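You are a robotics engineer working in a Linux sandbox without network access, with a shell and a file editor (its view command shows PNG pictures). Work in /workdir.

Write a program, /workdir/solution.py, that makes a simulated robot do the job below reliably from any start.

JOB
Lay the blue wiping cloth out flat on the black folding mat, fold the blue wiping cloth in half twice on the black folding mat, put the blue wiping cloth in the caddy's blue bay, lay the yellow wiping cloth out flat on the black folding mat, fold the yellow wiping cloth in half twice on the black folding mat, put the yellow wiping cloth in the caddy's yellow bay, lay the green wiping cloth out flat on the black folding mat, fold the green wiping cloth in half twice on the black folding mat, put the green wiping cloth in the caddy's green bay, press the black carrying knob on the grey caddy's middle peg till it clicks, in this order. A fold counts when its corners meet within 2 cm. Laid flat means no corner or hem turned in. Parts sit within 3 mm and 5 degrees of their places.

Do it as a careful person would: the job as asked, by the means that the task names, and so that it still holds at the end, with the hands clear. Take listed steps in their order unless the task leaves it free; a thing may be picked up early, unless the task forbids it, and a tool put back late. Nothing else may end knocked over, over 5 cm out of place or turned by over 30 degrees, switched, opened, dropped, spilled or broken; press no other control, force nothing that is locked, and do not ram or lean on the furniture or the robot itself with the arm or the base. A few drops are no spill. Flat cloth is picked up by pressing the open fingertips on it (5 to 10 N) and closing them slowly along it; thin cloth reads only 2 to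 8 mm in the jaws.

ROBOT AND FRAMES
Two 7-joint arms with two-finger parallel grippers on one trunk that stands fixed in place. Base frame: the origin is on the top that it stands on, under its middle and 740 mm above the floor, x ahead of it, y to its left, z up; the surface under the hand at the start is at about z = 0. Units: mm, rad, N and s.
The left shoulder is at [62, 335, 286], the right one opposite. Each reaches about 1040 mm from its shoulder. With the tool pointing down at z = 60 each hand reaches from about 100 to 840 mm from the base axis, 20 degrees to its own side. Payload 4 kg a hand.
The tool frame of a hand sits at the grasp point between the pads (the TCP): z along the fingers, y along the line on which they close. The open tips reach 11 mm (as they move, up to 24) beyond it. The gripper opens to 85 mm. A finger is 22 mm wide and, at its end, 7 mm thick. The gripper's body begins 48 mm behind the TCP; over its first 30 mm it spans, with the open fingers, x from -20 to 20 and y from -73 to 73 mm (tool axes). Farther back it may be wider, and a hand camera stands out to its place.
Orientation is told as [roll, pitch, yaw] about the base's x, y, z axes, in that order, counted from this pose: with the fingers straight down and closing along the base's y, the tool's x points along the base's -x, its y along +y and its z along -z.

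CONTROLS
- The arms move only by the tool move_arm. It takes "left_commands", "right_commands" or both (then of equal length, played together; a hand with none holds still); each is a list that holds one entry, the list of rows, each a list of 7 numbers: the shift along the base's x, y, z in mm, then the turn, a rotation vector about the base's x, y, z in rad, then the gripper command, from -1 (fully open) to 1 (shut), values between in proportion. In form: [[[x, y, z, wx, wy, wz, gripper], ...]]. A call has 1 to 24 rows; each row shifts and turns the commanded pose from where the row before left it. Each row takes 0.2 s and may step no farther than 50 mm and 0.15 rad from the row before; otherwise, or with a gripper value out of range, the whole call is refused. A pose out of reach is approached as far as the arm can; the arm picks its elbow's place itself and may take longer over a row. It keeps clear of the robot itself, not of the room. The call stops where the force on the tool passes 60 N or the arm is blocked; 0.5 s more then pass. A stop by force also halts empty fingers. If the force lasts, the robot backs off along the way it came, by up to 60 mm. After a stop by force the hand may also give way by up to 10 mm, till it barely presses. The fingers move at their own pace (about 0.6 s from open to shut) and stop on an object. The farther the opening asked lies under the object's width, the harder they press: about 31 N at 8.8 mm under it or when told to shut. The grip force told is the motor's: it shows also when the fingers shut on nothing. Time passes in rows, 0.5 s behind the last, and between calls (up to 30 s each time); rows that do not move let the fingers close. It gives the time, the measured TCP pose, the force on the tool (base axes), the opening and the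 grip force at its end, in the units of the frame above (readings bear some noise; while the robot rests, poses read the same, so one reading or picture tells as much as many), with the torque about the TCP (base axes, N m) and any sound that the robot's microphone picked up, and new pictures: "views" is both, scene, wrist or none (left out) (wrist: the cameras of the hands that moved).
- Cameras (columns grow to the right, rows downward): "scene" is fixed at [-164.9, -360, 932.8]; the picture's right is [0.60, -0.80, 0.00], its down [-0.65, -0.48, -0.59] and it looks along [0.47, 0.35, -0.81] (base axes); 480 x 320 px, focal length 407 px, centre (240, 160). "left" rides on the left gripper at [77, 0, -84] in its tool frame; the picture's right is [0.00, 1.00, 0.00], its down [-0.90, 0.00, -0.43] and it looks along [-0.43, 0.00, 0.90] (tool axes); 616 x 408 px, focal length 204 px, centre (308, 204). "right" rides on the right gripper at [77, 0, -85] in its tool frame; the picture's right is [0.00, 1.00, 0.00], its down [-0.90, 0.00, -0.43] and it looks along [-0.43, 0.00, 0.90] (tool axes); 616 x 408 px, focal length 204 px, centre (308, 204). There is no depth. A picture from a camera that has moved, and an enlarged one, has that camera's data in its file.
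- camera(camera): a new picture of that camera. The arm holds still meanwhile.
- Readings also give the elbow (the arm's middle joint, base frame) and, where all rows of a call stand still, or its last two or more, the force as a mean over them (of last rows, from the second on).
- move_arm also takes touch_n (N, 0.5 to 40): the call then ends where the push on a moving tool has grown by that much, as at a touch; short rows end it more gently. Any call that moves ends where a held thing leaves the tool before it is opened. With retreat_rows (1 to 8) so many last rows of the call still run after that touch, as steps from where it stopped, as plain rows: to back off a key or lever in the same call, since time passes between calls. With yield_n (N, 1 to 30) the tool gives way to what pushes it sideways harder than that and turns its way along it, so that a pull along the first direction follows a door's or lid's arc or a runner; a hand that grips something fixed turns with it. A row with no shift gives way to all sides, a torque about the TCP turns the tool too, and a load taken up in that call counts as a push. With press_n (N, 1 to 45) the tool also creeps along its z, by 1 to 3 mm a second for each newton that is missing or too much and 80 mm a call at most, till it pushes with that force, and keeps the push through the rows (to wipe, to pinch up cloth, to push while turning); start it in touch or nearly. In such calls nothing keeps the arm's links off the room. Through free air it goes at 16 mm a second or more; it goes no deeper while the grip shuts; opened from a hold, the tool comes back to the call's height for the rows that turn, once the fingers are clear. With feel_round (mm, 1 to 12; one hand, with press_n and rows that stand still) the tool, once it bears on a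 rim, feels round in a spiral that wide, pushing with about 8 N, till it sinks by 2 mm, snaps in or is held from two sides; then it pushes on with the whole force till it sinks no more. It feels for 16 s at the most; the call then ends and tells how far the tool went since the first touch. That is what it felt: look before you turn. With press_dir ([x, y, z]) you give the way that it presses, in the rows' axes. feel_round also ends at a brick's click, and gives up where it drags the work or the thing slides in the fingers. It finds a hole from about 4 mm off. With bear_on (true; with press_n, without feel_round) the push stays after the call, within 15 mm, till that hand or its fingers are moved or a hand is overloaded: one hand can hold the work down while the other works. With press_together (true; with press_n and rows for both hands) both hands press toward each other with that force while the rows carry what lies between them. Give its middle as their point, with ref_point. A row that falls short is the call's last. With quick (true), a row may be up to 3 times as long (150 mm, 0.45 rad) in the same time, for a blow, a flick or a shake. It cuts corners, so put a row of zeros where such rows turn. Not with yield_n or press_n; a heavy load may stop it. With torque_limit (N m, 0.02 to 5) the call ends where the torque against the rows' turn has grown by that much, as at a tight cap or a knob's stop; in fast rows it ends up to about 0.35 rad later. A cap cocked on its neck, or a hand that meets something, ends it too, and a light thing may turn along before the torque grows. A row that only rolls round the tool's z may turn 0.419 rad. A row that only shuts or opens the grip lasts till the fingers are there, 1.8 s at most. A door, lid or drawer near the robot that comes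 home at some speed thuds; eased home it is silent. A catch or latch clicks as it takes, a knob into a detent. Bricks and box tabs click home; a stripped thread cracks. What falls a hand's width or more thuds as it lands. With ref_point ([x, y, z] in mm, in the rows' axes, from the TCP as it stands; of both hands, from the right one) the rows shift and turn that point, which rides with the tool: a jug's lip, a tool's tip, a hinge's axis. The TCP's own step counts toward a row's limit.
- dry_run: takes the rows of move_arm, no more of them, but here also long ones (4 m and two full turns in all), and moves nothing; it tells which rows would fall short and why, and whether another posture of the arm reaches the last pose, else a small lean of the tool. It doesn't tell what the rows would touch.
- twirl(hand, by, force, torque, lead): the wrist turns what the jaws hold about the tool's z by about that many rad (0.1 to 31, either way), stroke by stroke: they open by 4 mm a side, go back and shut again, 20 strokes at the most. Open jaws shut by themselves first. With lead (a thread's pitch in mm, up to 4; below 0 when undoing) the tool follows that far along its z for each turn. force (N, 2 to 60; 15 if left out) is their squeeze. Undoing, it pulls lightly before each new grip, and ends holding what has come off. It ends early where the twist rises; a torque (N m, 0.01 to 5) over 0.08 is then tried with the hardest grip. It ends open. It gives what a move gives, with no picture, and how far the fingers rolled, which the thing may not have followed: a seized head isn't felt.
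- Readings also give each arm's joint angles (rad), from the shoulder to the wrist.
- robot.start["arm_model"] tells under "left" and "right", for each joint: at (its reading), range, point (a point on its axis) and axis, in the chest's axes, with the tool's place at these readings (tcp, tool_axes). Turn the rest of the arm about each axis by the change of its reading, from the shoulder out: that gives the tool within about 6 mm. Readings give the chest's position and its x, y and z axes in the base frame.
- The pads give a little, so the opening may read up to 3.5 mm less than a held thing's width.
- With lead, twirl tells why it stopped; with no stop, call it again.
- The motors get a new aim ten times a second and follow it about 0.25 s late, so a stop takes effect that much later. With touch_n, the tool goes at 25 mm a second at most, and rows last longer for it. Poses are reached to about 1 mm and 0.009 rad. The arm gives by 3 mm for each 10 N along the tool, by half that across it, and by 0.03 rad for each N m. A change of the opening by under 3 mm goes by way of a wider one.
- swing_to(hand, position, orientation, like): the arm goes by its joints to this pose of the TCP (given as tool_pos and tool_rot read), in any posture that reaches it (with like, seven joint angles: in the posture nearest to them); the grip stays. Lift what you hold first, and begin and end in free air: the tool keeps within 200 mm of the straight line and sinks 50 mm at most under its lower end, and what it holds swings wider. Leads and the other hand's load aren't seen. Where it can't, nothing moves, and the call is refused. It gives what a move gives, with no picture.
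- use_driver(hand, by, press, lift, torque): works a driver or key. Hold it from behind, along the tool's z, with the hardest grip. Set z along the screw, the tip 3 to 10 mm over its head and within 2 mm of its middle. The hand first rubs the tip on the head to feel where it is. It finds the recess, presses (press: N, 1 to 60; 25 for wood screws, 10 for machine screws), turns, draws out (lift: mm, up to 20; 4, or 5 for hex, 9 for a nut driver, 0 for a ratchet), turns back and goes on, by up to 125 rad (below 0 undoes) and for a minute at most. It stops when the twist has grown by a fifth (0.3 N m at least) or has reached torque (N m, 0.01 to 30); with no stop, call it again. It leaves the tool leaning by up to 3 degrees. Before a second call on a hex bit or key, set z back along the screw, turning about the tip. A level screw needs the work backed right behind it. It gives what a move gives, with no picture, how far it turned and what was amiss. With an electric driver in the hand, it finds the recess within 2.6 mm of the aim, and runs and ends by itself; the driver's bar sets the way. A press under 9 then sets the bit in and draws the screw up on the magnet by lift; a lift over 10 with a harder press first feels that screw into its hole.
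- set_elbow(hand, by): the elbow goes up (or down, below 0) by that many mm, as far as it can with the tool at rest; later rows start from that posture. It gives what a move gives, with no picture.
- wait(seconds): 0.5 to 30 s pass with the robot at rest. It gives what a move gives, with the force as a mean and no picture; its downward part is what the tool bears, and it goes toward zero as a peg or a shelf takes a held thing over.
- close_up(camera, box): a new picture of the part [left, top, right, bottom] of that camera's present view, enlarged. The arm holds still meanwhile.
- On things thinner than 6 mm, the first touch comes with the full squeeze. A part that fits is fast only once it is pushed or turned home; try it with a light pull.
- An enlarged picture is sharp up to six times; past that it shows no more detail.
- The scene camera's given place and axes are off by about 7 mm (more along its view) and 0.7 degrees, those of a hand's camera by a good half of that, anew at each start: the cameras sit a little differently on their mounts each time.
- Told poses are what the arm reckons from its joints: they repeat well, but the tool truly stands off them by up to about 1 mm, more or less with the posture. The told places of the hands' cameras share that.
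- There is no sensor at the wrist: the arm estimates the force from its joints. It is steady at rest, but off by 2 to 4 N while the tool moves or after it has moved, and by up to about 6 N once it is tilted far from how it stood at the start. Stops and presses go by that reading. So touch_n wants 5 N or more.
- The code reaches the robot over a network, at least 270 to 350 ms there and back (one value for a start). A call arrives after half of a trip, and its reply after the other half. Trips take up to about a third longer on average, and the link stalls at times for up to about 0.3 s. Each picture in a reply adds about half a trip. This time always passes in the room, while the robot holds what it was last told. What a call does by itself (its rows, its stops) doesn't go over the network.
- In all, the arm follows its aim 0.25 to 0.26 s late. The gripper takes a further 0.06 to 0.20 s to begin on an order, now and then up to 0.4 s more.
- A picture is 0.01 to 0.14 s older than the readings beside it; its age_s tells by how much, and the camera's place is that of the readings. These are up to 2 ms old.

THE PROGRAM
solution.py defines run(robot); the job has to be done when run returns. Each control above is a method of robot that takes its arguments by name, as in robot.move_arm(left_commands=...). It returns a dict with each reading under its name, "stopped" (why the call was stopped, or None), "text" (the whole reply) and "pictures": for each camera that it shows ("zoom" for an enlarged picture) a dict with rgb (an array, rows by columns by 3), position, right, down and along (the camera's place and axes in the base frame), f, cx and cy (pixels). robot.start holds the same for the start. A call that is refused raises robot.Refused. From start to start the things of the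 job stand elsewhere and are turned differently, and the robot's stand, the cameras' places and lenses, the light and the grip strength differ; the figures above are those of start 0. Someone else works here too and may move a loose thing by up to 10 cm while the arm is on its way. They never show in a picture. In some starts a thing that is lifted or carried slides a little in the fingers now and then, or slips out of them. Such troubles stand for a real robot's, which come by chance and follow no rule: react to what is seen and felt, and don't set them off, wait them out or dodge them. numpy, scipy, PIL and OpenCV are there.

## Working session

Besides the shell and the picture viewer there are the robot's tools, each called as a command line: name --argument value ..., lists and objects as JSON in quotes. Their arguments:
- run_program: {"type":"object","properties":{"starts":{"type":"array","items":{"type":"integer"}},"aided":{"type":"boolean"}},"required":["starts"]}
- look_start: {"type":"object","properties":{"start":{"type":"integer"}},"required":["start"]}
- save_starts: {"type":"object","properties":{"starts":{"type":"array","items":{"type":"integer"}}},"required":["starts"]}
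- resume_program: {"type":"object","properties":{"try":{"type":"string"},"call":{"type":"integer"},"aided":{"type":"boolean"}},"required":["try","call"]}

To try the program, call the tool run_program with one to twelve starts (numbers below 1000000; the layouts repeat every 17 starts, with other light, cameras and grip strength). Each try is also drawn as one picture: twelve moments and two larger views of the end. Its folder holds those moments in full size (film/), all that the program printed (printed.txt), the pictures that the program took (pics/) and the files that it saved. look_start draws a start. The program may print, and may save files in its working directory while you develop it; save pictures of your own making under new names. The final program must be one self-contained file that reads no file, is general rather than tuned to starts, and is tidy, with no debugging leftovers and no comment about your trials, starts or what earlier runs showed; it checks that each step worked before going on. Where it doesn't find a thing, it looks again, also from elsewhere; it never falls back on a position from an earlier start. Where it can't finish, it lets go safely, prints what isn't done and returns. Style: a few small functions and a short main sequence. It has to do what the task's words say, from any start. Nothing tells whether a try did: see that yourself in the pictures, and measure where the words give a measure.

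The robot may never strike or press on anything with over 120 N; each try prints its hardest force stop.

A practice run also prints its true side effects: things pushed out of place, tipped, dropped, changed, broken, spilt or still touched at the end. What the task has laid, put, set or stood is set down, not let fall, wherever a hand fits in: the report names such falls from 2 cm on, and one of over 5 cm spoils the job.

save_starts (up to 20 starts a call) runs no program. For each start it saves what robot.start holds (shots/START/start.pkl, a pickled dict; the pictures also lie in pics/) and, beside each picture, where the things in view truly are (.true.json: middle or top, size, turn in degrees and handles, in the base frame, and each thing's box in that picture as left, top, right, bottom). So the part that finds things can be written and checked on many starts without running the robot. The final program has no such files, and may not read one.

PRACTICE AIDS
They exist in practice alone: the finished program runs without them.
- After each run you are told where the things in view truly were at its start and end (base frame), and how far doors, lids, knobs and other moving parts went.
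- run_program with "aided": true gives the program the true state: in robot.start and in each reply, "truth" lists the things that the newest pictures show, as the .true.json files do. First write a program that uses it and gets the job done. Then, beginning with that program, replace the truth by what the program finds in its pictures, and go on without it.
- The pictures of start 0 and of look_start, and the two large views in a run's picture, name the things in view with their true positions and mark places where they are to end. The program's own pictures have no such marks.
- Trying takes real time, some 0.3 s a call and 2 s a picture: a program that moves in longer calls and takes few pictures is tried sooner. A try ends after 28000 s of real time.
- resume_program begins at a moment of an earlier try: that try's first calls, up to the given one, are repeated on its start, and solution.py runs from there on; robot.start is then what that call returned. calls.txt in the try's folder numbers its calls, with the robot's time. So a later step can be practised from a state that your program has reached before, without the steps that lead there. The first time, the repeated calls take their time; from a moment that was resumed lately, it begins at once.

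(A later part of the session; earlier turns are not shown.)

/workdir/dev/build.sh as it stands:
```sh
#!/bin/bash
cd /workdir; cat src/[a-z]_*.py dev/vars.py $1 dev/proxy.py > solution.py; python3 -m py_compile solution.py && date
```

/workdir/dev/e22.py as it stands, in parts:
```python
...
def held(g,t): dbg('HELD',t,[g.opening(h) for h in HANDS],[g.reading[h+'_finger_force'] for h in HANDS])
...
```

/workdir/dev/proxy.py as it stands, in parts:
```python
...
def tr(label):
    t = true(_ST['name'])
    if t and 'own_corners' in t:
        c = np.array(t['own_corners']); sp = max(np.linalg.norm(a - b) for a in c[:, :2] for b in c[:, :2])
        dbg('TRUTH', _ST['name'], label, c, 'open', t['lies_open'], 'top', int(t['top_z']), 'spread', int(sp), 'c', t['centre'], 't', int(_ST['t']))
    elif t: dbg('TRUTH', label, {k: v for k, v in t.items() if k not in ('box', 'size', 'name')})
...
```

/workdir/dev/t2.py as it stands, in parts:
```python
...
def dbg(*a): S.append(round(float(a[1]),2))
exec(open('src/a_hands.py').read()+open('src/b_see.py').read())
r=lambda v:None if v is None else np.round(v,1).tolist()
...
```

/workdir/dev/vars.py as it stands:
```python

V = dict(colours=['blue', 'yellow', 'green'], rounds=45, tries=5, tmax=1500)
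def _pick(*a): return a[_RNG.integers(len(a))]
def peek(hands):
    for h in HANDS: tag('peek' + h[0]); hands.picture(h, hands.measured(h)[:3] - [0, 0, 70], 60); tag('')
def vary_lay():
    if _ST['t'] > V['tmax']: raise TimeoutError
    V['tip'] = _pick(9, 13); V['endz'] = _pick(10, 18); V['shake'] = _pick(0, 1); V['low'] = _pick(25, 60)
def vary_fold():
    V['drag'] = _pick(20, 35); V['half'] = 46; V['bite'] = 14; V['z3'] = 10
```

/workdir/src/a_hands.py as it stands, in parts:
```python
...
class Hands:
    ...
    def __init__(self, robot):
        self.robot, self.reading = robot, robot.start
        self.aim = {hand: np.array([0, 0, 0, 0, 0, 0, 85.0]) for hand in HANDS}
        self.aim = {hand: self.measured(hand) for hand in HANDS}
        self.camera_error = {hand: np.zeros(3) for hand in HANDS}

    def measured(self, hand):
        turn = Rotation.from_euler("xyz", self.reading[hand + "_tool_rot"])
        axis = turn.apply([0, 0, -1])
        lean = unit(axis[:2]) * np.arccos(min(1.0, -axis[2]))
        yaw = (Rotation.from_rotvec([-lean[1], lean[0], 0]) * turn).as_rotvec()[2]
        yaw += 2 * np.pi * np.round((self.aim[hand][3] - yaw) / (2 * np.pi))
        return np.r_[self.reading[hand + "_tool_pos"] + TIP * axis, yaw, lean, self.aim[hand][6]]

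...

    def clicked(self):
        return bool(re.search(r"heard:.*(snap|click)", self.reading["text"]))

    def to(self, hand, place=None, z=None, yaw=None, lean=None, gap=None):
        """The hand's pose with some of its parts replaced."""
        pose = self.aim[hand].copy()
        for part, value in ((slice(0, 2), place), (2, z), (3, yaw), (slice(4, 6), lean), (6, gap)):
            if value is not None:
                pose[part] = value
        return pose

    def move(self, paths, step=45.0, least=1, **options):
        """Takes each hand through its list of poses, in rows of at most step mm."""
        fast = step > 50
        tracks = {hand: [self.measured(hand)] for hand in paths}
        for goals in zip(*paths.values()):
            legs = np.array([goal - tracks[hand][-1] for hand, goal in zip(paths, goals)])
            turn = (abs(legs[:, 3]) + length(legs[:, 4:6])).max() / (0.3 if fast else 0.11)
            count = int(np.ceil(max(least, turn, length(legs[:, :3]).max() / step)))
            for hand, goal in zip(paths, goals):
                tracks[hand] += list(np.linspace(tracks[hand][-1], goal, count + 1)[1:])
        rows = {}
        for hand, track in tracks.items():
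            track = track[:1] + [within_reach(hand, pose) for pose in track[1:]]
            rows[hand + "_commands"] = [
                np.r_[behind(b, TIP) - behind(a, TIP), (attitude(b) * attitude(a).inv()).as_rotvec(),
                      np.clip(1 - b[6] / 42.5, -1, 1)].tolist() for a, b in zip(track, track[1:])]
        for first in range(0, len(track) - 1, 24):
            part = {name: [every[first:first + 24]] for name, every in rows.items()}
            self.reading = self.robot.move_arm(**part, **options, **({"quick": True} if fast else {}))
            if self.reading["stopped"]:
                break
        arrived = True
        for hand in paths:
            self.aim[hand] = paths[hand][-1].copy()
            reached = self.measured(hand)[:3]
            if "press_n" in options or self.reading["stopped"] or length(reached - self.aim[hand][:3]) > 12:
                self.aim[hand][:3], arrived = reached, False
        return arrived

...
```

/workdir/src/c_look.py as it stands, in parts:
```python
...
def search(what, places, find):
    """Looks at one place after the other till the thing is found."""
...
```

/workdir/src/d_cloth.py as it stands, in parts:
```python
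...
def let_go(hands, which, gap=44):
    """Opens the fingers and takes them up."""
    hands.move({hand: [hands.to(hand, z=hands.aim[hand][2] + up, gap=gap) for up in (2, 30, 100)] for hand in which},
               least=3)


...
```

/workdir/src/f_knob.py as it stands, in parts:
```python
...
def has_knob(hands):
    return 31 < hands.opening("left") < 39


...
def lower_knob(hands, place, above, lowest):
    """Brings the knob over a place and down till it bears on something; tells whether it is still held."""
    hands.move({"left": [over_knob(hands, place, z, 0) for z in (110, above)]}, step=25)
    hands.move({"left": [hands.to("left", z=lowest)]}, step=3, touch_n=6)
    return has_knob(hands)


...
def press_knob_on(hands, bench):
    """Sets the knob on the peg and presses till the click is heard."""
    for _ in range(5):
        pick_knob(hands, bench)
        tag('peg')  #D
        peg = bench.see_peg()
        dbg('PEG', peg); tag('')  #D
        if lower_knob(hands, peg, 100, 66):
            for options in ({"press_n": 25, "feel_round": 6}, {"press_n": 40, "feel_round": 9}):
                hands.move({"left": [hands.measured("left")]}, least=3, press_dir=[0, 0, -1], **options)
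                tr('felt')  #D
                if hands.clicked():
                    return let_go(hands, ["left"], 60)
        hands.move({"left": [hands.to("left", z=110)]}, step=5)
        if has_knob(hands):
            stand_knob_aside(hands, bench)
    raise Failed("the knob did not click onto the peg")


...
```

```bash
cd /workdir; cut -c1-200 runs/044_start0/log.txt | sed -n '1,140p'
```

```text
#1 [2] t=4.4 swing  l=[420,220,304] y1.6 F[0,0,0] o=85.3/0.1 e[134,319]
#2 [5] t=9.3 swing  r=[400,-200,330] y-1.6 F[0,-1,0] o=85.3/0.0 e[116,-321]
#3 [6] t=11.3 move_ mat r=[340,-106,330] y-1.6 F[0,0,0] o=85.3/0.1 e[111,-311]
#4 [7] t=11.3 close mat 
#5 [13] t=22.1 swing mat r=[357,-84,330] y1.6 F[0,0,0] o=85.3/0.0 e[128,-292]
#6 [14] t=22.1 close mat 
#7 [20] t=34.3 swing mat r=[464,-106,330] y-1.6 F[0,-1,1] o=85.3/0.1 e[184,-244]
#8 [21] t=34.3 close mat 
#9 [22] t=37.0 move_ mat r=[250,-105,330] y-1.6 F[0,0,0] o=85.3/0.1 e[56,-343]
#10 [23] t=37.0 close mat 
   CALIB right [358.8, -95.2, -0.6, -2.0, -3.1]
#11 [24] t=39.6 move_ mat r=[358,-100,330] y-1.6 F[1,0,0] o=85.3/0.1 e[112,-289]
#12 [25] t=39.6 close mat 
   MAT [359,-95] [331,299]
#13 [27] t=42.8 move_ mat r=[421,-400,224] y-2.4 F[-1,-2,0] o=85.3/0.0 e[165,-310]
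#14 [28] t=43.9 move_ caddy l=[360,225,330] y1.6 F[0,1,0] o=85.3/0.1 e[70,333]
#15 [28] t=43.9 close caddy 
#16 [37] t=55.2 swing caddy l=[364,184,174] y-1.6 F[0,0,0] o=85.3/0.0 e[166,311]
#17 [38] t=56.2 move_ caddy l=[363,184,154] y-1.6 F[0,1,0] o=85.3/0.1 e[183,311]
#18 [38] t=56.2 close caddy 
   disc 0.69
#19 [44] t=67.9 swing caddy l=[409,313,174] y1.6 F[-1,0,0] o=85.3/0.0 e[178,356]
#20 [45] t=69.0 move_ caddy l=[409,314,155] y1.6 F[-1,1,0] o=85.3/0.2 e[191,356]
#21 [45] t=69.0 close caddy 
   disc 0.74
#22 [46] t=70.8 move_ caddy l=[318,312,153] y1.6 F[0,0,0] o=85.3/0.1 e[117,347]
#23 [47] t=70.8 close caddy 
   disc 0.73
   CALIB left [360.1, 248.4, -0.9, -2.7, -4.8]
#24 [48] t=72.9 move_ knob l=[404,257,330] y1.6 F[0,1,0] o=85.3/0.1 e[109,341]
#25 [48] t=72.9 close knob 
   spot 1.99
   disc 0.87
#26 [50] t=75.7 move_ knob l=[512,415,173] y1.6 F[-1,0,0] o=85.3/0.0 e[266,344]
#27 [51] t=75.7 close knob 
   spot 2.21
   disc 0.81
   KNOB [511,361]
   TRUTH knob {'centre': [510.0, 359.0, 29.0], 'yaw': -4.0, 'tilt': 1, 'foot_top_z': [4.0, 54.0]}
#28 [52] t=77.7 move_  l=[511,356,84] y1.6 F[0,0,0] o=56.5/0.0 e[314,324]
#29 [53] t=79.6 move_  l=[510,357,63] y1.6 F[0,0,1] o=56.5/0.1 e[326,326]
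#30 [55] t=81.5 move_  l=[510,356,63] y1.6 F[0,0,0] o=36.0/31.2 e[327,324]
#31 [56] t=83.0 move_  l=[511,357,134] y1.6 F[0,1,0] o=36.0/30.5 e[285,334]
#32 [57] t=85.0 swing peg l=[363,310,174] y1.6 F[0,0,0] o=36.0/30.8 e[140,353]
#33 [58] t=86.0 move_ peg l=[364,310,154] y1.6 F[0,1,0] o=36.0/30.9 e[158,357]
#34 [59] t=86.0 close peg 
   disc 0.69
   PEG [360,248]
#35 [61] t=88.3 move_  l=[360,244,123] y1.6 F[0,0,0] o=36.0/30.8 e[211,274]
#36 [64] t=91.5 move_  l=[360,245,97] y1.6 F[0,1,-2] o=36.0/31.2 e[232,263]
   TEXT heard: snap
#37 [73] t=99.0 move_  l=[361,246,97] y1.6 F[-1,0,0] o=36.0/30.8 e[230,267]
   TEXT the left tool went since the first touch: [0.9, 1.4, -0.3]
   TEXT stopped in row 3 (left hand): it sank and bears again, or is held from two sides; the commanded pose is now the measured one
   TRUTH felt {'centre': [361.0, 249.0, 63.0], 'yaw': -4.0, 'tilt': 0, 'foot_top_z': [38.0, 88.0]}
#38 [84] t=107.7 move_  l=[361,245,94] y1.6 F[-1,0,-5] o=35.6/29.8 e[235,262]
   TEXT the left tool went since the first touch: [0.0, -1.3, -3.3]
   TEXT stopped in row 3 (left hand): it sank and bears again, or is held from two sides; the commanded pose is now the measured one
   TRUTH felt {'centre': [361.0, 248.0, 63.0], 'yaw': -5.0, 'tilt': 0, 'foot_top_z': [38.0, 88.0]}
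#39 [87] t=110.2 move_  l=[361,245,136] y1.6 F[-1,1,-8] o=35.6/29.8 e[201,283]
#40 [89] t=112.7 move_  l=[444,329,93] y1.6 F[0,0,0] o=0.0/24.8 e[273,305]
   TEXT stopped in row 8 (left hand): the held thing left the tool; the commanded pose is now the measured one
#41 [92] t=116.0 move_  l=[444,329,61] y1.6 F[-1,0,2] o=0.0/21.4 e[296,298]
#42 [94] t=118.6 move_  l=[443,328,158] y1.6 F[0,0,-1] o=56.9/0.1 e[226,318]
#43 [95] t=120.1 move_ knob l=[400,257,330] y1.6 F[0,1,0] o=56.9/0.1 e[102,336]
#44 [96] t=120.1 close knob 
   spot 2.17
   disc 0.66
#45 [98] t=123.0 move_ knob l=[302,193,175] y1.6 F[0,1,0] o=56.9/0.1 e[119,326]
#46 [99] t=123.0 close knob 
   spot 1.84
   disc 0.45
   KNOB [298,174]
   TRUTH knob {'centre': [445.0, 279.0, 63.0], 'yaw': -6.0, 'tilt': 0, 'foot_top_z': [38.0, 88.0]}
#47 [101] t=125.3 move_  l=[298,170,84] y1.6 F[0,1,0] o=56.9/0.0 e[220,216]
#48 [102] t=127.1 move_  l=[298,170,63] y1.6 F[0,1,0] o=56.9/0.1 e[233,201]
#49 [104] t=129.4 move_  l=[298,169,63] y1.6 F[0,1,0] o=0.0/25.5 e[233,201]
#50 [106] t=131.0 move_  l=[298,170,134] y1.6 F[0,0,-1] o=0.0/25.4 e[186,249]
#51 [108] t=133.7 move_  l=[298,170,233] y1.6 F[0,0,-1] o=56.2/0.0 e[128,294]
#52 [109] t=135.5 move_ knob l=[400,256,330] y1.6 F[0,1,0] o=56.2/0.0 e[102,329]
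#53 [110] t=135.5 close knob 
   spot 2.17
   disc 0.66
#54 [112] t=138.2 move_ knob l=[453,351,174] y1.6 F[-1,0,0] o=56.2/0.1 e[211,319]
#55 [113] t=138.2 close knob 
   spot 1.48
   disc 0.53
   KNOB [450,294]
   TRUTH knob {'centre': [445.0, 279.0, 63.0], 'yaw': -6.0, 'tilt': 0, 'foot_top_z': [38.0, 88.0]}
#56 [114] t=140.2 move_  l=[449,289,85] y1.6 F[0,0,0] o=56.2/0.0 e[273,247]
#57 [115] t=142.0 move_  l=[450,290,64] y1.6 F[0,0,1] o=56.2/0.1 e[288,245]
#58 [116] t=143.5 move_  l=[447,290,62] y1.6 F[-5,1,0] o=38.2/24.3 e[289,245]
#59 [118] t=144.9 move_  l=[452,289,134] y1.6 F[-1,0,-8] o=38.2/24.6 e[243,268]
#60 [119] t=146.3 move_ peg l=[361,310,154] y1.6 F[0,0,-7] o=38.2/24.5 e[149,331]
#61 [120] t=146.3 close peg 
   disc 0.41
   PEG [338,258]
#62 [123] t=148.5 move_  l=[338,254,122] y1.6 F[0,0,-7] o=38.2/24.1 e[180,247]
#63 [127] t=151.5 move_  l=[338,255,90] y1.6 F[0,0,-8] o=38.2/23.6 e[206,228]
#64 [149] t=171.2 move_  l=[345,254,61] y1.6 F[0,6,1] o=37.1/24.5 e[234,211]
   TEXT the left tool went since the first touch: [7.1, -0.3, -1.0]
   TRUTH felt {'centre': [346.0, 242.0, 63.0], 'yaw': -7.0, 'tilt': 0, 'foot_top_z': [38.0, 88.0]}
#65 [172] t=188.3 move_  l=[352,255,61] y1.6 F[-4,4,1] o=36.7/24.9 e[240,215]
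   TEXT the left tool went since the first touch: [6.4, 1.4, -0.5]
   TRUTH felt {'centre': [352.0, 243.0, 63.0], 'yaw': -7.0, 'tilt': 0, 'foot_top_z': [38.0, 88.0]}
#66 [177] t=192.1 move_  l=[353,253,130] y1.6 F[0,0,-9] o=36.7/24.0 e[186,256]
#67 [181] t=194.9 move_  l=[420,339,83] y1.6 F[-1,0,0] o=0.0/24.4 e[260,262]
   TEXT stopped in row 8 (left hand): the held thing left the tool; the commanded pose is now the measured one
#68 [183] t=197.8 move_  l=[420,340,61] y1.6 F[-1,0,1] o=0.0/24.7 e[277,265]
#69 [186] t=200.4 move_  l=[420,339,162] y1.6 F[-1,0,0] o=56.2/0.1 e[200,296]
#70 [187] t=202.1 move_ knob l=[379,266,330] y1.6 F[0,1,0] o=56.2/0.1 e[79,331]
#71 [188] t=202.1 close knob 
   spot 2.17
   disc 0.61
#72 [191] t=204.8 move_ knob l=[280,195,174] y1.6 F[0,1,0] o=56.2/0.2 e[97,320]
#73 [191] t=204.8 close knob 
   spot 1.82
   disc 0.47
   KNOB [277,173]
   TRUTH knob {'centre': [423.0, 278.0, 63.0], 'yaw': -8.0, 'tilt': 0, 'foot_top_z': [38.0, 88.0]}
#74 [193] t=206.9 move_  l=[277,168,85] y1.6 F[0,0,0] o=56.2/0.1 e[194,202]
#75 [195] t=208.8 move_  l=[278,168,63] y1.6 F[-1,0,0] o=56.2/0.0 e[206,183]
#76 [196] t=210.2 move_  l=[277,169,63] y1.6 F[0,0,0] o=0.0/23.4 e[205,184]
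#77 [197] t=211.7 move_  l=[277,169,133] y1.6 F[0,0,0] o=0.0/23.6 e[163,237]
#78 [199] t=214.3 move_  l=[278,169,233] y1.6 F[-1,0,0] o=55.4/0.1 e[111,291]
#79 [200] t=216.7 move_ knob l=[378,266,329] y1.6 F[0,1,0] o=55.4/0.0 e[79,329]
#80 [201] t=216.7 close knob 
   spot 2.07
   disc 0.61
#81 [204] t=220.4 move_ knob l=[280,194,174] y1.6 F[0,1,0] o=55.4/0.0 e[94,317]
#82 [205] t=220.4 close knob 
   spot 1.80
   disc 0.48
   KNOB [273,173]
   TRUTH knob {'centre': [423.0, 278.0, 63.0], 'yaw': -8.0, 'tilt': 0, 'foot_top_z': [38.0, 88.0]}
#83 [206] t=222.6 move_  l=[273,170,84] y1.6 F[0,1,0] o=55.4/0.1 e[182,192]
#84 [207] t=224.6 move_  l=[273,170,64] y1.6 F[0,0,0] o=55.4/0.1 e[194,175]
#85 [209] t=226.0 move_  l=[273,169,64] y1.6 F[-1,0,0] o=0.0/23.8 e[194,175]
#86 [210] t=227.4 move_  l=[273,169,133] y1.6 F[-1,0,0] o=0.0/23.6 e[153,231]
#87 [212] t=230.1 move_  l=[273,169,233] y1.6 F[0,0,0] o=56.2/0.0 e[104,289]
```

```bash
cd /workdir && cut -c1-200 runs/044_start5/log.txt | sed -n '25,160p'
```

```text
   disc 0.76
#22 [43] t=71.2 move_ caddy l=[313,317,154] y1.6 F[1,-1,0] o=85.2/0.1 e[113,344]
#23 [43] t=71.2 close caddy 
   disc 0.75
   CALIB left [359.9, 247.8, 4.3, -0.4, -5.3]
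#24 [44] t=73.2 move_ knob l=[398,260,330] y1.6 F[0,0,0] o=85.2/0.2 e[101,340]
#25 [45] t=73.2 close knob 
   spot 1.93
   disc 0.96
#26 [47] t=75.9 move_ knob l=[404,370,173] y1.6 F[0,0,0] o=85.2/0.0 e[178,347]
#27 [48] t=75.9 close knob 
   spot 1.50
   disc 0.85
   KNOB [405,314]
   TRUTH knob {'centre': [405.0, 313.0, 29.0], 'yaw': -152.0, 'tilt': 0, 'foot_top_z': [4.0, 54.0]}
#28 [49] t=77.8 move_  l=[405,310,85] y1.6 F[0,-1,0] o=56.4/0.1 e[263,301]
#29 [50] t=79.6 move_  l=[404,311,64] y1.6 F[0,0,0] o=56.0/0.1 e[279,294]
#30 [52] t=82.0 move_  l=[405,310,64] y1.6 F[-2,0,3] o=36.0/36.7 e[280,294]
#31 [53] t=83.4 move_  l=[404,310,132] y1.6 F[0,-1,-1] o=36.0/36.6 e[224,314]
#32 [55] t=85.8 swing peg l=[358,314,174] y1.6 F[0,0,0] o=36.0/37.2 e[134,350]
#33 [56] t=86.8 move_ peg l=[358,314,154] y1.6 F[2,0,0] o=36.0/36.8 e[152,353]
#34 [57] t=86.8 close peg 
   disc 0.69
   PEG [360,248]
#35 [58] t=89.0 move_  l=[361,242,123] y1.6 F[0,0,0] o=36.0/36.6 e[213,275]
#36 [61] t=92.0 move_  l=[360,245,98] y1.6 F[1,1,-1] o=36.0/36.8 e[234,266]
   TEXT heard: snap
#37 [78] t=109.4 move_  l=[360,241,98] y1.6 F[0,9,6] o=36.0/37.2 e[233,261]
   TEXT the left tool went since the first touch: [-0.1, -4.5, -0.5]
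   TRUTH felt {'centre': [360.0, 243.0, 63.0], 'yaw': -153.0, 'tilt': 0, 'foot_top_z': [38.0, 88.0]}
#38 [97] t=126.5 move_  l=[364,236,97] y1.5 F[5,7,10] o=36.0/37.6 e[233,263]
   TEXT the left tool went since the first touch: [3.8, -4.5, -0.3]
   TRUTH felt {'centre': [364.0, 238.0, 63.0], 'yaw': -156.0, 'tilt': 0, 'foot_top_z': [38.0, 88.0]}
#39 [99] t=128.9 move_  l=[361,233,130] y1.6 F[0,0,-8] o=36.0/36.4 e[209,276]
#40 [102] t=131.7 move_  l=[441,331,81] y1.6 F[0,0,0] o=0.0/28.4 e[283,305]
   TEXT stopped in row 8 (left hand): the held thing left the tool; the commanded pose is now the measured one
#41 [104] t=134.1 move_  l=[440,330,61] y1.6 F[0,0,3] o=0.0/27.0 e[297,299]
#42 [106] t=136.8 move_  l=[441,331,158] y1.6 F[0,0,0] o=56.0/0.1 e[224,323]
#43 [108] t=138.2 move_ knob l=[399,256,330] y1.6 F[0,0,-1] o=56.0/0.1 e[100,337]
#44 [108] t=138.2 close knob 
   spot 2.28
   disc 0.70
#45 [110] t=140.8 move_ knob l=[446,355,173] y1.6 F[-1,0,0] o=56.0/0.1 e[210,344]
#46 [111] t=140.8 close knob 
   spot 1.53
   disc 0.52
   KNOB [446,299]
   TRUTH knob {'centre': [442.0, 284.0, 63.0], 'yaw': -154.0, 'tilt': 0, 'foot_top_z': [38.0, 88.0]}
#47 [112] t=142.7 move_  l=[447,295,85] y1.6 F[0,0,0] o=56.0/0.0 e[281,285]
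#48 [114] t=144.5 move_  l=[446,296,63] y1.6 F[1,0,0] o=56.0/0.2 e[297,278]
#49 [116] t=147.2 move_  l=[446,295,62] y1.6 F[0,0,-1] o=38.0/30.3 e[298,278]
#50 [119] t=149.5 move_  l=[447,294,134] y1.6 F[-1,0,-8] o=38.0/30.2 e[248,299]
#51 [120] t=150.8 move_ peg l=[360,309,154] y1.6 F[1,-1,-8] o=38.0/29.0 e[152,349]
#52 [121] t=150.8 close peg 
   disc 0.39
#53 [123] t=152.4 move_ peg l=[430,309,153] y1.6 F[-1,0,-7] o=38.0/29.9 e[207,354]
#54 [124] t=152.4 close peg 
   disc 0.35
#55 [125] t=154.1 move_ peg l=[289,309,154] y1.6 F[1,0,-8] o=38.0/29.4 e[90,341]
#56 [126] t=154.1 close peg 
   disc 0.42
   PEG [265,258]
#57 [129] t=156.5 move_  l=[267,251,124] y1.6 F[4,-1,-4] o=37.2/28.2 e[157,283]
#58 [133] t=160.0 move_  l=[265,254,92] y1.6 F[2,-1,-7] o=37.2/28.4 e[185,261]
#59 [168] t=183.2 move_  l=[262,248,63] y1.6 F[5,1,0] o=37.2/25.9 e[210,230]
   TEXT the left tool went since the first touch: [-2.3, -5.7, 0.6]
   TEXT heard: pop
   TRUTH felt {'centre': [262.0, 233.0, 67.0], 'yaw': -158.0, 'tilt': 6, 'foot_top_z': [40.0, 94.0]}
#60 [187] t=194.3 move_  l=[261,254,60] y1.5 F[-1,-1,-3] o=37.6/23.8 e[217,240]
   TEXT the left tool went since the first touch: [-0.3, 5.7, -3.2]
   TEXT stopped in row 3 (left hand): it sank and bears again, or is held from two sides; the commanded pose is now the measured one
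   TRUTH felt {'centre': [260.0, 237.0, 66.0], 'yaw': -162.0, 'tilt': 10, 'foot_top_z': [37.0, 95.0]}
#61 [194] t=198.2 move_  l=[261,253,132] y1.6 F[0,-1,-1] o=37.6/23.5 e[142,296]
#62 [197] t=200.6 move_  l=[346,336,79] y1.6 F[1,0,0] o=37.6/23.7 e[233,294]
#63 [199] t=202.8 move_  l=[346,335,59] y1.6 F[0,0,0] o=37.6/23.3 e[254,282]
#64 [201] t=205.5 move_  l=[346,335,160] y1.6 F[0,-1,-1] o=56.8/0.1 e[152,324]
#65 [203] t=206.9 move_ knob l=[305,266,330] y1.6 F[0,0,-1] o=56.8/0.0 e[6,339]
#66 [204] t=206.9 close knob 
   spot 2.17
   disc 0.84
#67 [206] t=209.6 move_ knob l=[340,379,173] y1.6 F[0,0,0] o=56.8/0.1 e[129,334]
#68 [207] t=209.6 close knob 
   spot 1.80
   disc 0.88
   KNOB [343,324]
   TRUTH knob {'centre': [343.0, 323.0, 29.0], 'yaw': -156.0, 'tilt': 0, 'foot_top_z': [4.0, 55.0]}
#69 [209] t=211.7 move_  l=[344,319,85] y1.6 F[0,0,0] o=56.8/0.0 e[224,285]
#70 [210] t=213.5 move_  l=[343,320,64] y1.6 F[0,0,0] o=56.8/0.1 e[245,273]
#71 [211] t=215.0 move_  l=[343,319,64] y1.6 F[0,0,3] o=36.0/36.7 e[248,274]
#72 [213] t=216.6 move_  l=[343,319,132] y1.6 F[0,0,-1] o=36.0/36.8 e[177,307]
#73 [215] t=218.0 move_ peg l=[266,319,155] y1.6 F[1,-1,0] o=36.0/36.7 e[68,337]
#74 [216] t=218.0 close peg 
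   disc 0.73
   PEG [268,222]
#75 [218] t=220.5 move_  l=[268,217,122] y1.6 F[1,-1,-1] o=36.0/36.6 e[169,270]
#76 [219] t=222.3 move_  l=[268,218,115] y1.6 F[1,-1,0] o=36.0/37.3 e[176,265]
#77 [224] t=227.2 move_  l=[267,219,99] y1.6 F[-1,0,2] o=36.0/36.3 e[189,252]
   TEXT the left tool went since the first touch: [-1.1, 1.9, -15.8]
   TEXT heard: snap
   TEXT stopped in row 3 (left hand): it sank and bears again, or is held from two sides; the commanded pose is now the measured one
   TRUTH felt {'centre': [267.0, 222.0, 64.0], 'yaw': -156.0, 'tilt': 0, 'foot_top_z': [39.0, 90.0]}
#78 [229] t=229.8 move_  l=[267,220,199] y1.6 F[0,0,0] o=60.4/0.1 e[103,313]
   DONE
#79 [230] t=231.4 move_ final l=[269,243,330] y1.6 F[0,-1,0] o=60.4/0.1 e[-16,360]
#80 [231] t=231.4 close final 
```

```bash
cd /workdir && for s in 3 8 14 11; do echo == $s; grep -E "CALIB|KNOB|TRUTH|PEG|TEXT|^#(29|30|35|36|37|38)" runs/044_start$s/log.txt | cut -c1-150; done
```

```text
== 3
   CALIB right [360.1, -96.1, -2.1, -3.8, 4.8]
   CALIB left [360.0, 248.2, 4.8, -1.1, -6.9]
   KNOB [444,240]
   TRUTH knob {'centre': [442.0, 233.0, 29.0], 'yaw': 84.0, 'tilt': 0, 'foot_top_z': [4.0, 54.0]}
#29 [51] t=79.2 move_  l=[445,235,63] y1.6 F[2,0,2] o=56.4/0.0 e[299,252]
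#30 [53] t=81.2 move_  l=[444,235,64] y1.6 F[1,1,4] o=35.6/31.6 e[300,253]
   PEG [360,248]
#35 [59] t=88.3 move_  l=[360,244,114] y1.6 F[0,0,3] o=35.6/31.4 e[215,264]
#36 [67] t=96.0 move_  l=[360,250,98] y1.6 F[0,0,1] o=35.6/31.7 e[226,258]
   TEXT the left tool went since the first touch: [-0.8, 5.7, -16.0]
   TEXT heard: snap
   TEXT stopped in row 3 (left hand): it sank and bears again, or is held from two sides; the commanded pose is now the measured one
   TRUTH felt {'centre': [360.0, 247.0, 63.0], 'yaw': 85.0, 'tilt': 0, 'foot_top_z': [38.0, 88.0]}
#37 [69] t=98.8 move_  l=[360,250,198] y1.6 F[1,1,0] o=60.8/0.1 e[154,298]
#38 [70] t=100.3 move_ final l=[360,268,330] y1.6 F[1,1,0] o=60.8/0.0 e[57,336]
== 8
   CALIB right [360.9, -96.8, 4.4, 0.9, 4.8]
   CALIB left [360.0, 248.0, 2.7, -1.1, -1.1]
   KNOB [510,388]
   TRUTH knob {'centre': [510.0, 385.0, 29.0], 'yaw': -56.0, 'tilt': 0, 'foot_top_z': [4.0, 54.0]}
#29 [52] t=82.8 move_  l=[511,384,63] y1.6 F[1,0,1] o=56.3/0.0 e[325,344]
#30 [53] t=84.2 move_  l=[510,383,64] y1.6 F[-1,1,1] o=35.6/37.4 e[325,343]
   PEG [360,248]
#35 [59] t=90.8 move_  l=[360,243,124] y1.6 F[0,0,0] o=35.6/36.4 e[213,276]
#36 [61] t=92.7 move_  l=[360,244,114] y1.6 F[0,-1,1] o=35.6/36.7 e[221,272]
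#37 [66] t=97.6 move_  l=[359,246,98] y1.6 F[0,1,2] o=35.6/37.6 e[233,266]
   TEXT the left tool went since the first touch: [-0.5, 3.4, -15.9]
   TEXT heard: snap
   TEXT stopped in row 3 (left hand): it sank and bears again, or is held from two sides; the commanded pose is now the measured one
   TRUTH felt {'centre': [359.0, 247.0, 63.0], 'yaw': -56.0, 'tilt': 0, 'foot_top_z': [38.0, 88.0]}
#38 [69] t=100.2 move_  l=[359,247,198] y1.6 F[-1,0,0] o=60.5/0.0 e[159,303]
== 14
   CALIB right [311.2, -95.3, 1.4, -0.2, 1.9]
   CALIB left [310.2, 247.7, -2.1, -3.1, 6.0]
   KNOB [493,305]
   TRUTH knob {'centre': [490.0, 304.0, 26.0], 'yaw': -108.0, 'tilt': 5, 'foot_top_z': [-1.0, 53.0]}
#29 [54] t=82.5 move_  l=[492,301,63] y1.6 F[0,0,0] o=56.0/0.1 e[322,300]
#30 [55] t=83.9 move_  l=[493,301,64] y1.6 F[0,0,1] o=36.4/27.4 e[323,304]
   PEG [310,248]
#35 [63] t=91.3 move_  l=[311,243,123] y1.6 F[0,0,0] o=36.4/27.9 e[200,295]
#36 [64] t=92.9 move_  l=[311,244,117] y1.6 F[0,0,0] o=36.4/28.0 e[205,293]
#37 [69] t=97.3 move_  l=[310,244,100] y1.6 F[0,1,1] o=36.0/28.2 e[216,281]
   TEXT the left tool went since the first touch: [-1.4, 0.5, -17.3]
   TEXT heard: snap
   TEXT stopped in row 3 (left hand): it sank and bears again, or is held from two sides; the commanded pose is now the measured one
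   TRUTH felt {'centre': [310.0, 248.0, 63.0], 'yaw': -108.0, 'tilt': 0, 'foot_top_z': [38.0, 88.0]}
#38 [70] t=99.9 move_  l=[310,244,200] y1.6 F[1,0,0] o=60.4/0.0 e[132,321]
== 11
   CALIB right [360.6, -95.7, -2.2, -0.2, -0.8]
   CALIB left [360.0, 247.8, -3.5, -0.8, -3.2]
   KNOB [423,283]
   TRUTH knob {'centre': [423.0, 280.0, 29.0], 'yaw': -14.0, 'tilt': 0, 'foot_top_z': [4.0, 54.0]}
#29 [58] t=85.6 move_  l=[423,278,62] y1.6 F[0,0,1] o=56.0/0.1 e[290,278]
#30 [60] t=87.0 move_  l=[424,278,64] y1.6 F[0,0,1] o=35.1/19.7 e[289,278]
   PEG [360,248]
#35 [67] t=93.8 move_  l=[360,243,113] y1.6 F[1,0,1] o=35.1/19.6 e[221,274]
#36 [74] t=99.9 move_  l=[360,246,91] y1.6 F[0,0,0] o=35.1/19.7 e[239,261]
   TEXT the left tool went since the first touch: [-0.2, 2.4, -22.4]
   TEXT heard: snap
   TEXT stopped in row 3 (left hand): it sank and bears again, or is held from two sides; the commanded pose is now the measured one
   TRUTH felt {'centre': [359.0, 248.0, 63.0], 'yaw': -14.0, 'tilt': 0, 'foot_top_z': [38.0, 88.0]}
#37 [76] t=102.5 move_  l=[359,246,193] y1.6 F[-1,0,0] o=60.3/0.0 e[162,303]
#38 [77] t=104.1 move_ final l=[361,267,329] y1.6 F[1,-1,1] o=60.3/0.2 e[63,335]
```

```bash
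cd /workdir && python3 - <<'E'
import re
p='src/a_hands.py'; s=open(p).read()
s=s.replace('''    def clicked(self):
        return bool(re.search(r"heard:.*(snap|click)", self.reading["text"]))

''','')
s=s.replace('''        self.robot, self.reading = robot, robot.start
''','''        self.robot, self.reading, self.clicked = robot, robot.start, False
''')
s=s.replace('''            if self.reading["stopped"]:
                break
''','''            self.clicked |= bool(re.search(r"heard:.*(snap|click)", self.reading["text"]))
            if self.reading["stopped"]:
                break
''')
open(p,'w').write(s)
p='src/f_knob.py'; s=open(p).read()
old=s[s.index('        if lower_knob(hands, peg, 100, 66):'):s.index('        hands.move({"left": [hands.to("left", z=110)]}, step=5)')]
s=s.replace(old,'''        hands.clicked = False
        lower_knob(hands, peg, 100, 72)
        for options in ({"press_n": 25, "feel_round": 6}, {"press_n": 40, "feel_round": 10}):
            if has_knob(hands) and not hands.clicked:
                hands.move({"left": [hands.measured("left")]}, least=3, press_dir=[0, 0, -1], **options)
        tr('felt')  #D
        if hands.clicked:
            return let_go(hands, ["left"], 60)
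''')
s=s.replace('''bears on something; tells whether it is still held."""''','''bears on something."""''').replace('''step=3, touch_n=6)
    return has_knob(hands)
''','''step=3, touch_n=6)
''')
open(p,'w').write(s)
E
dev/build.sh
```

```text
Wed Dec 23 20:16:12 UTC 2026
```

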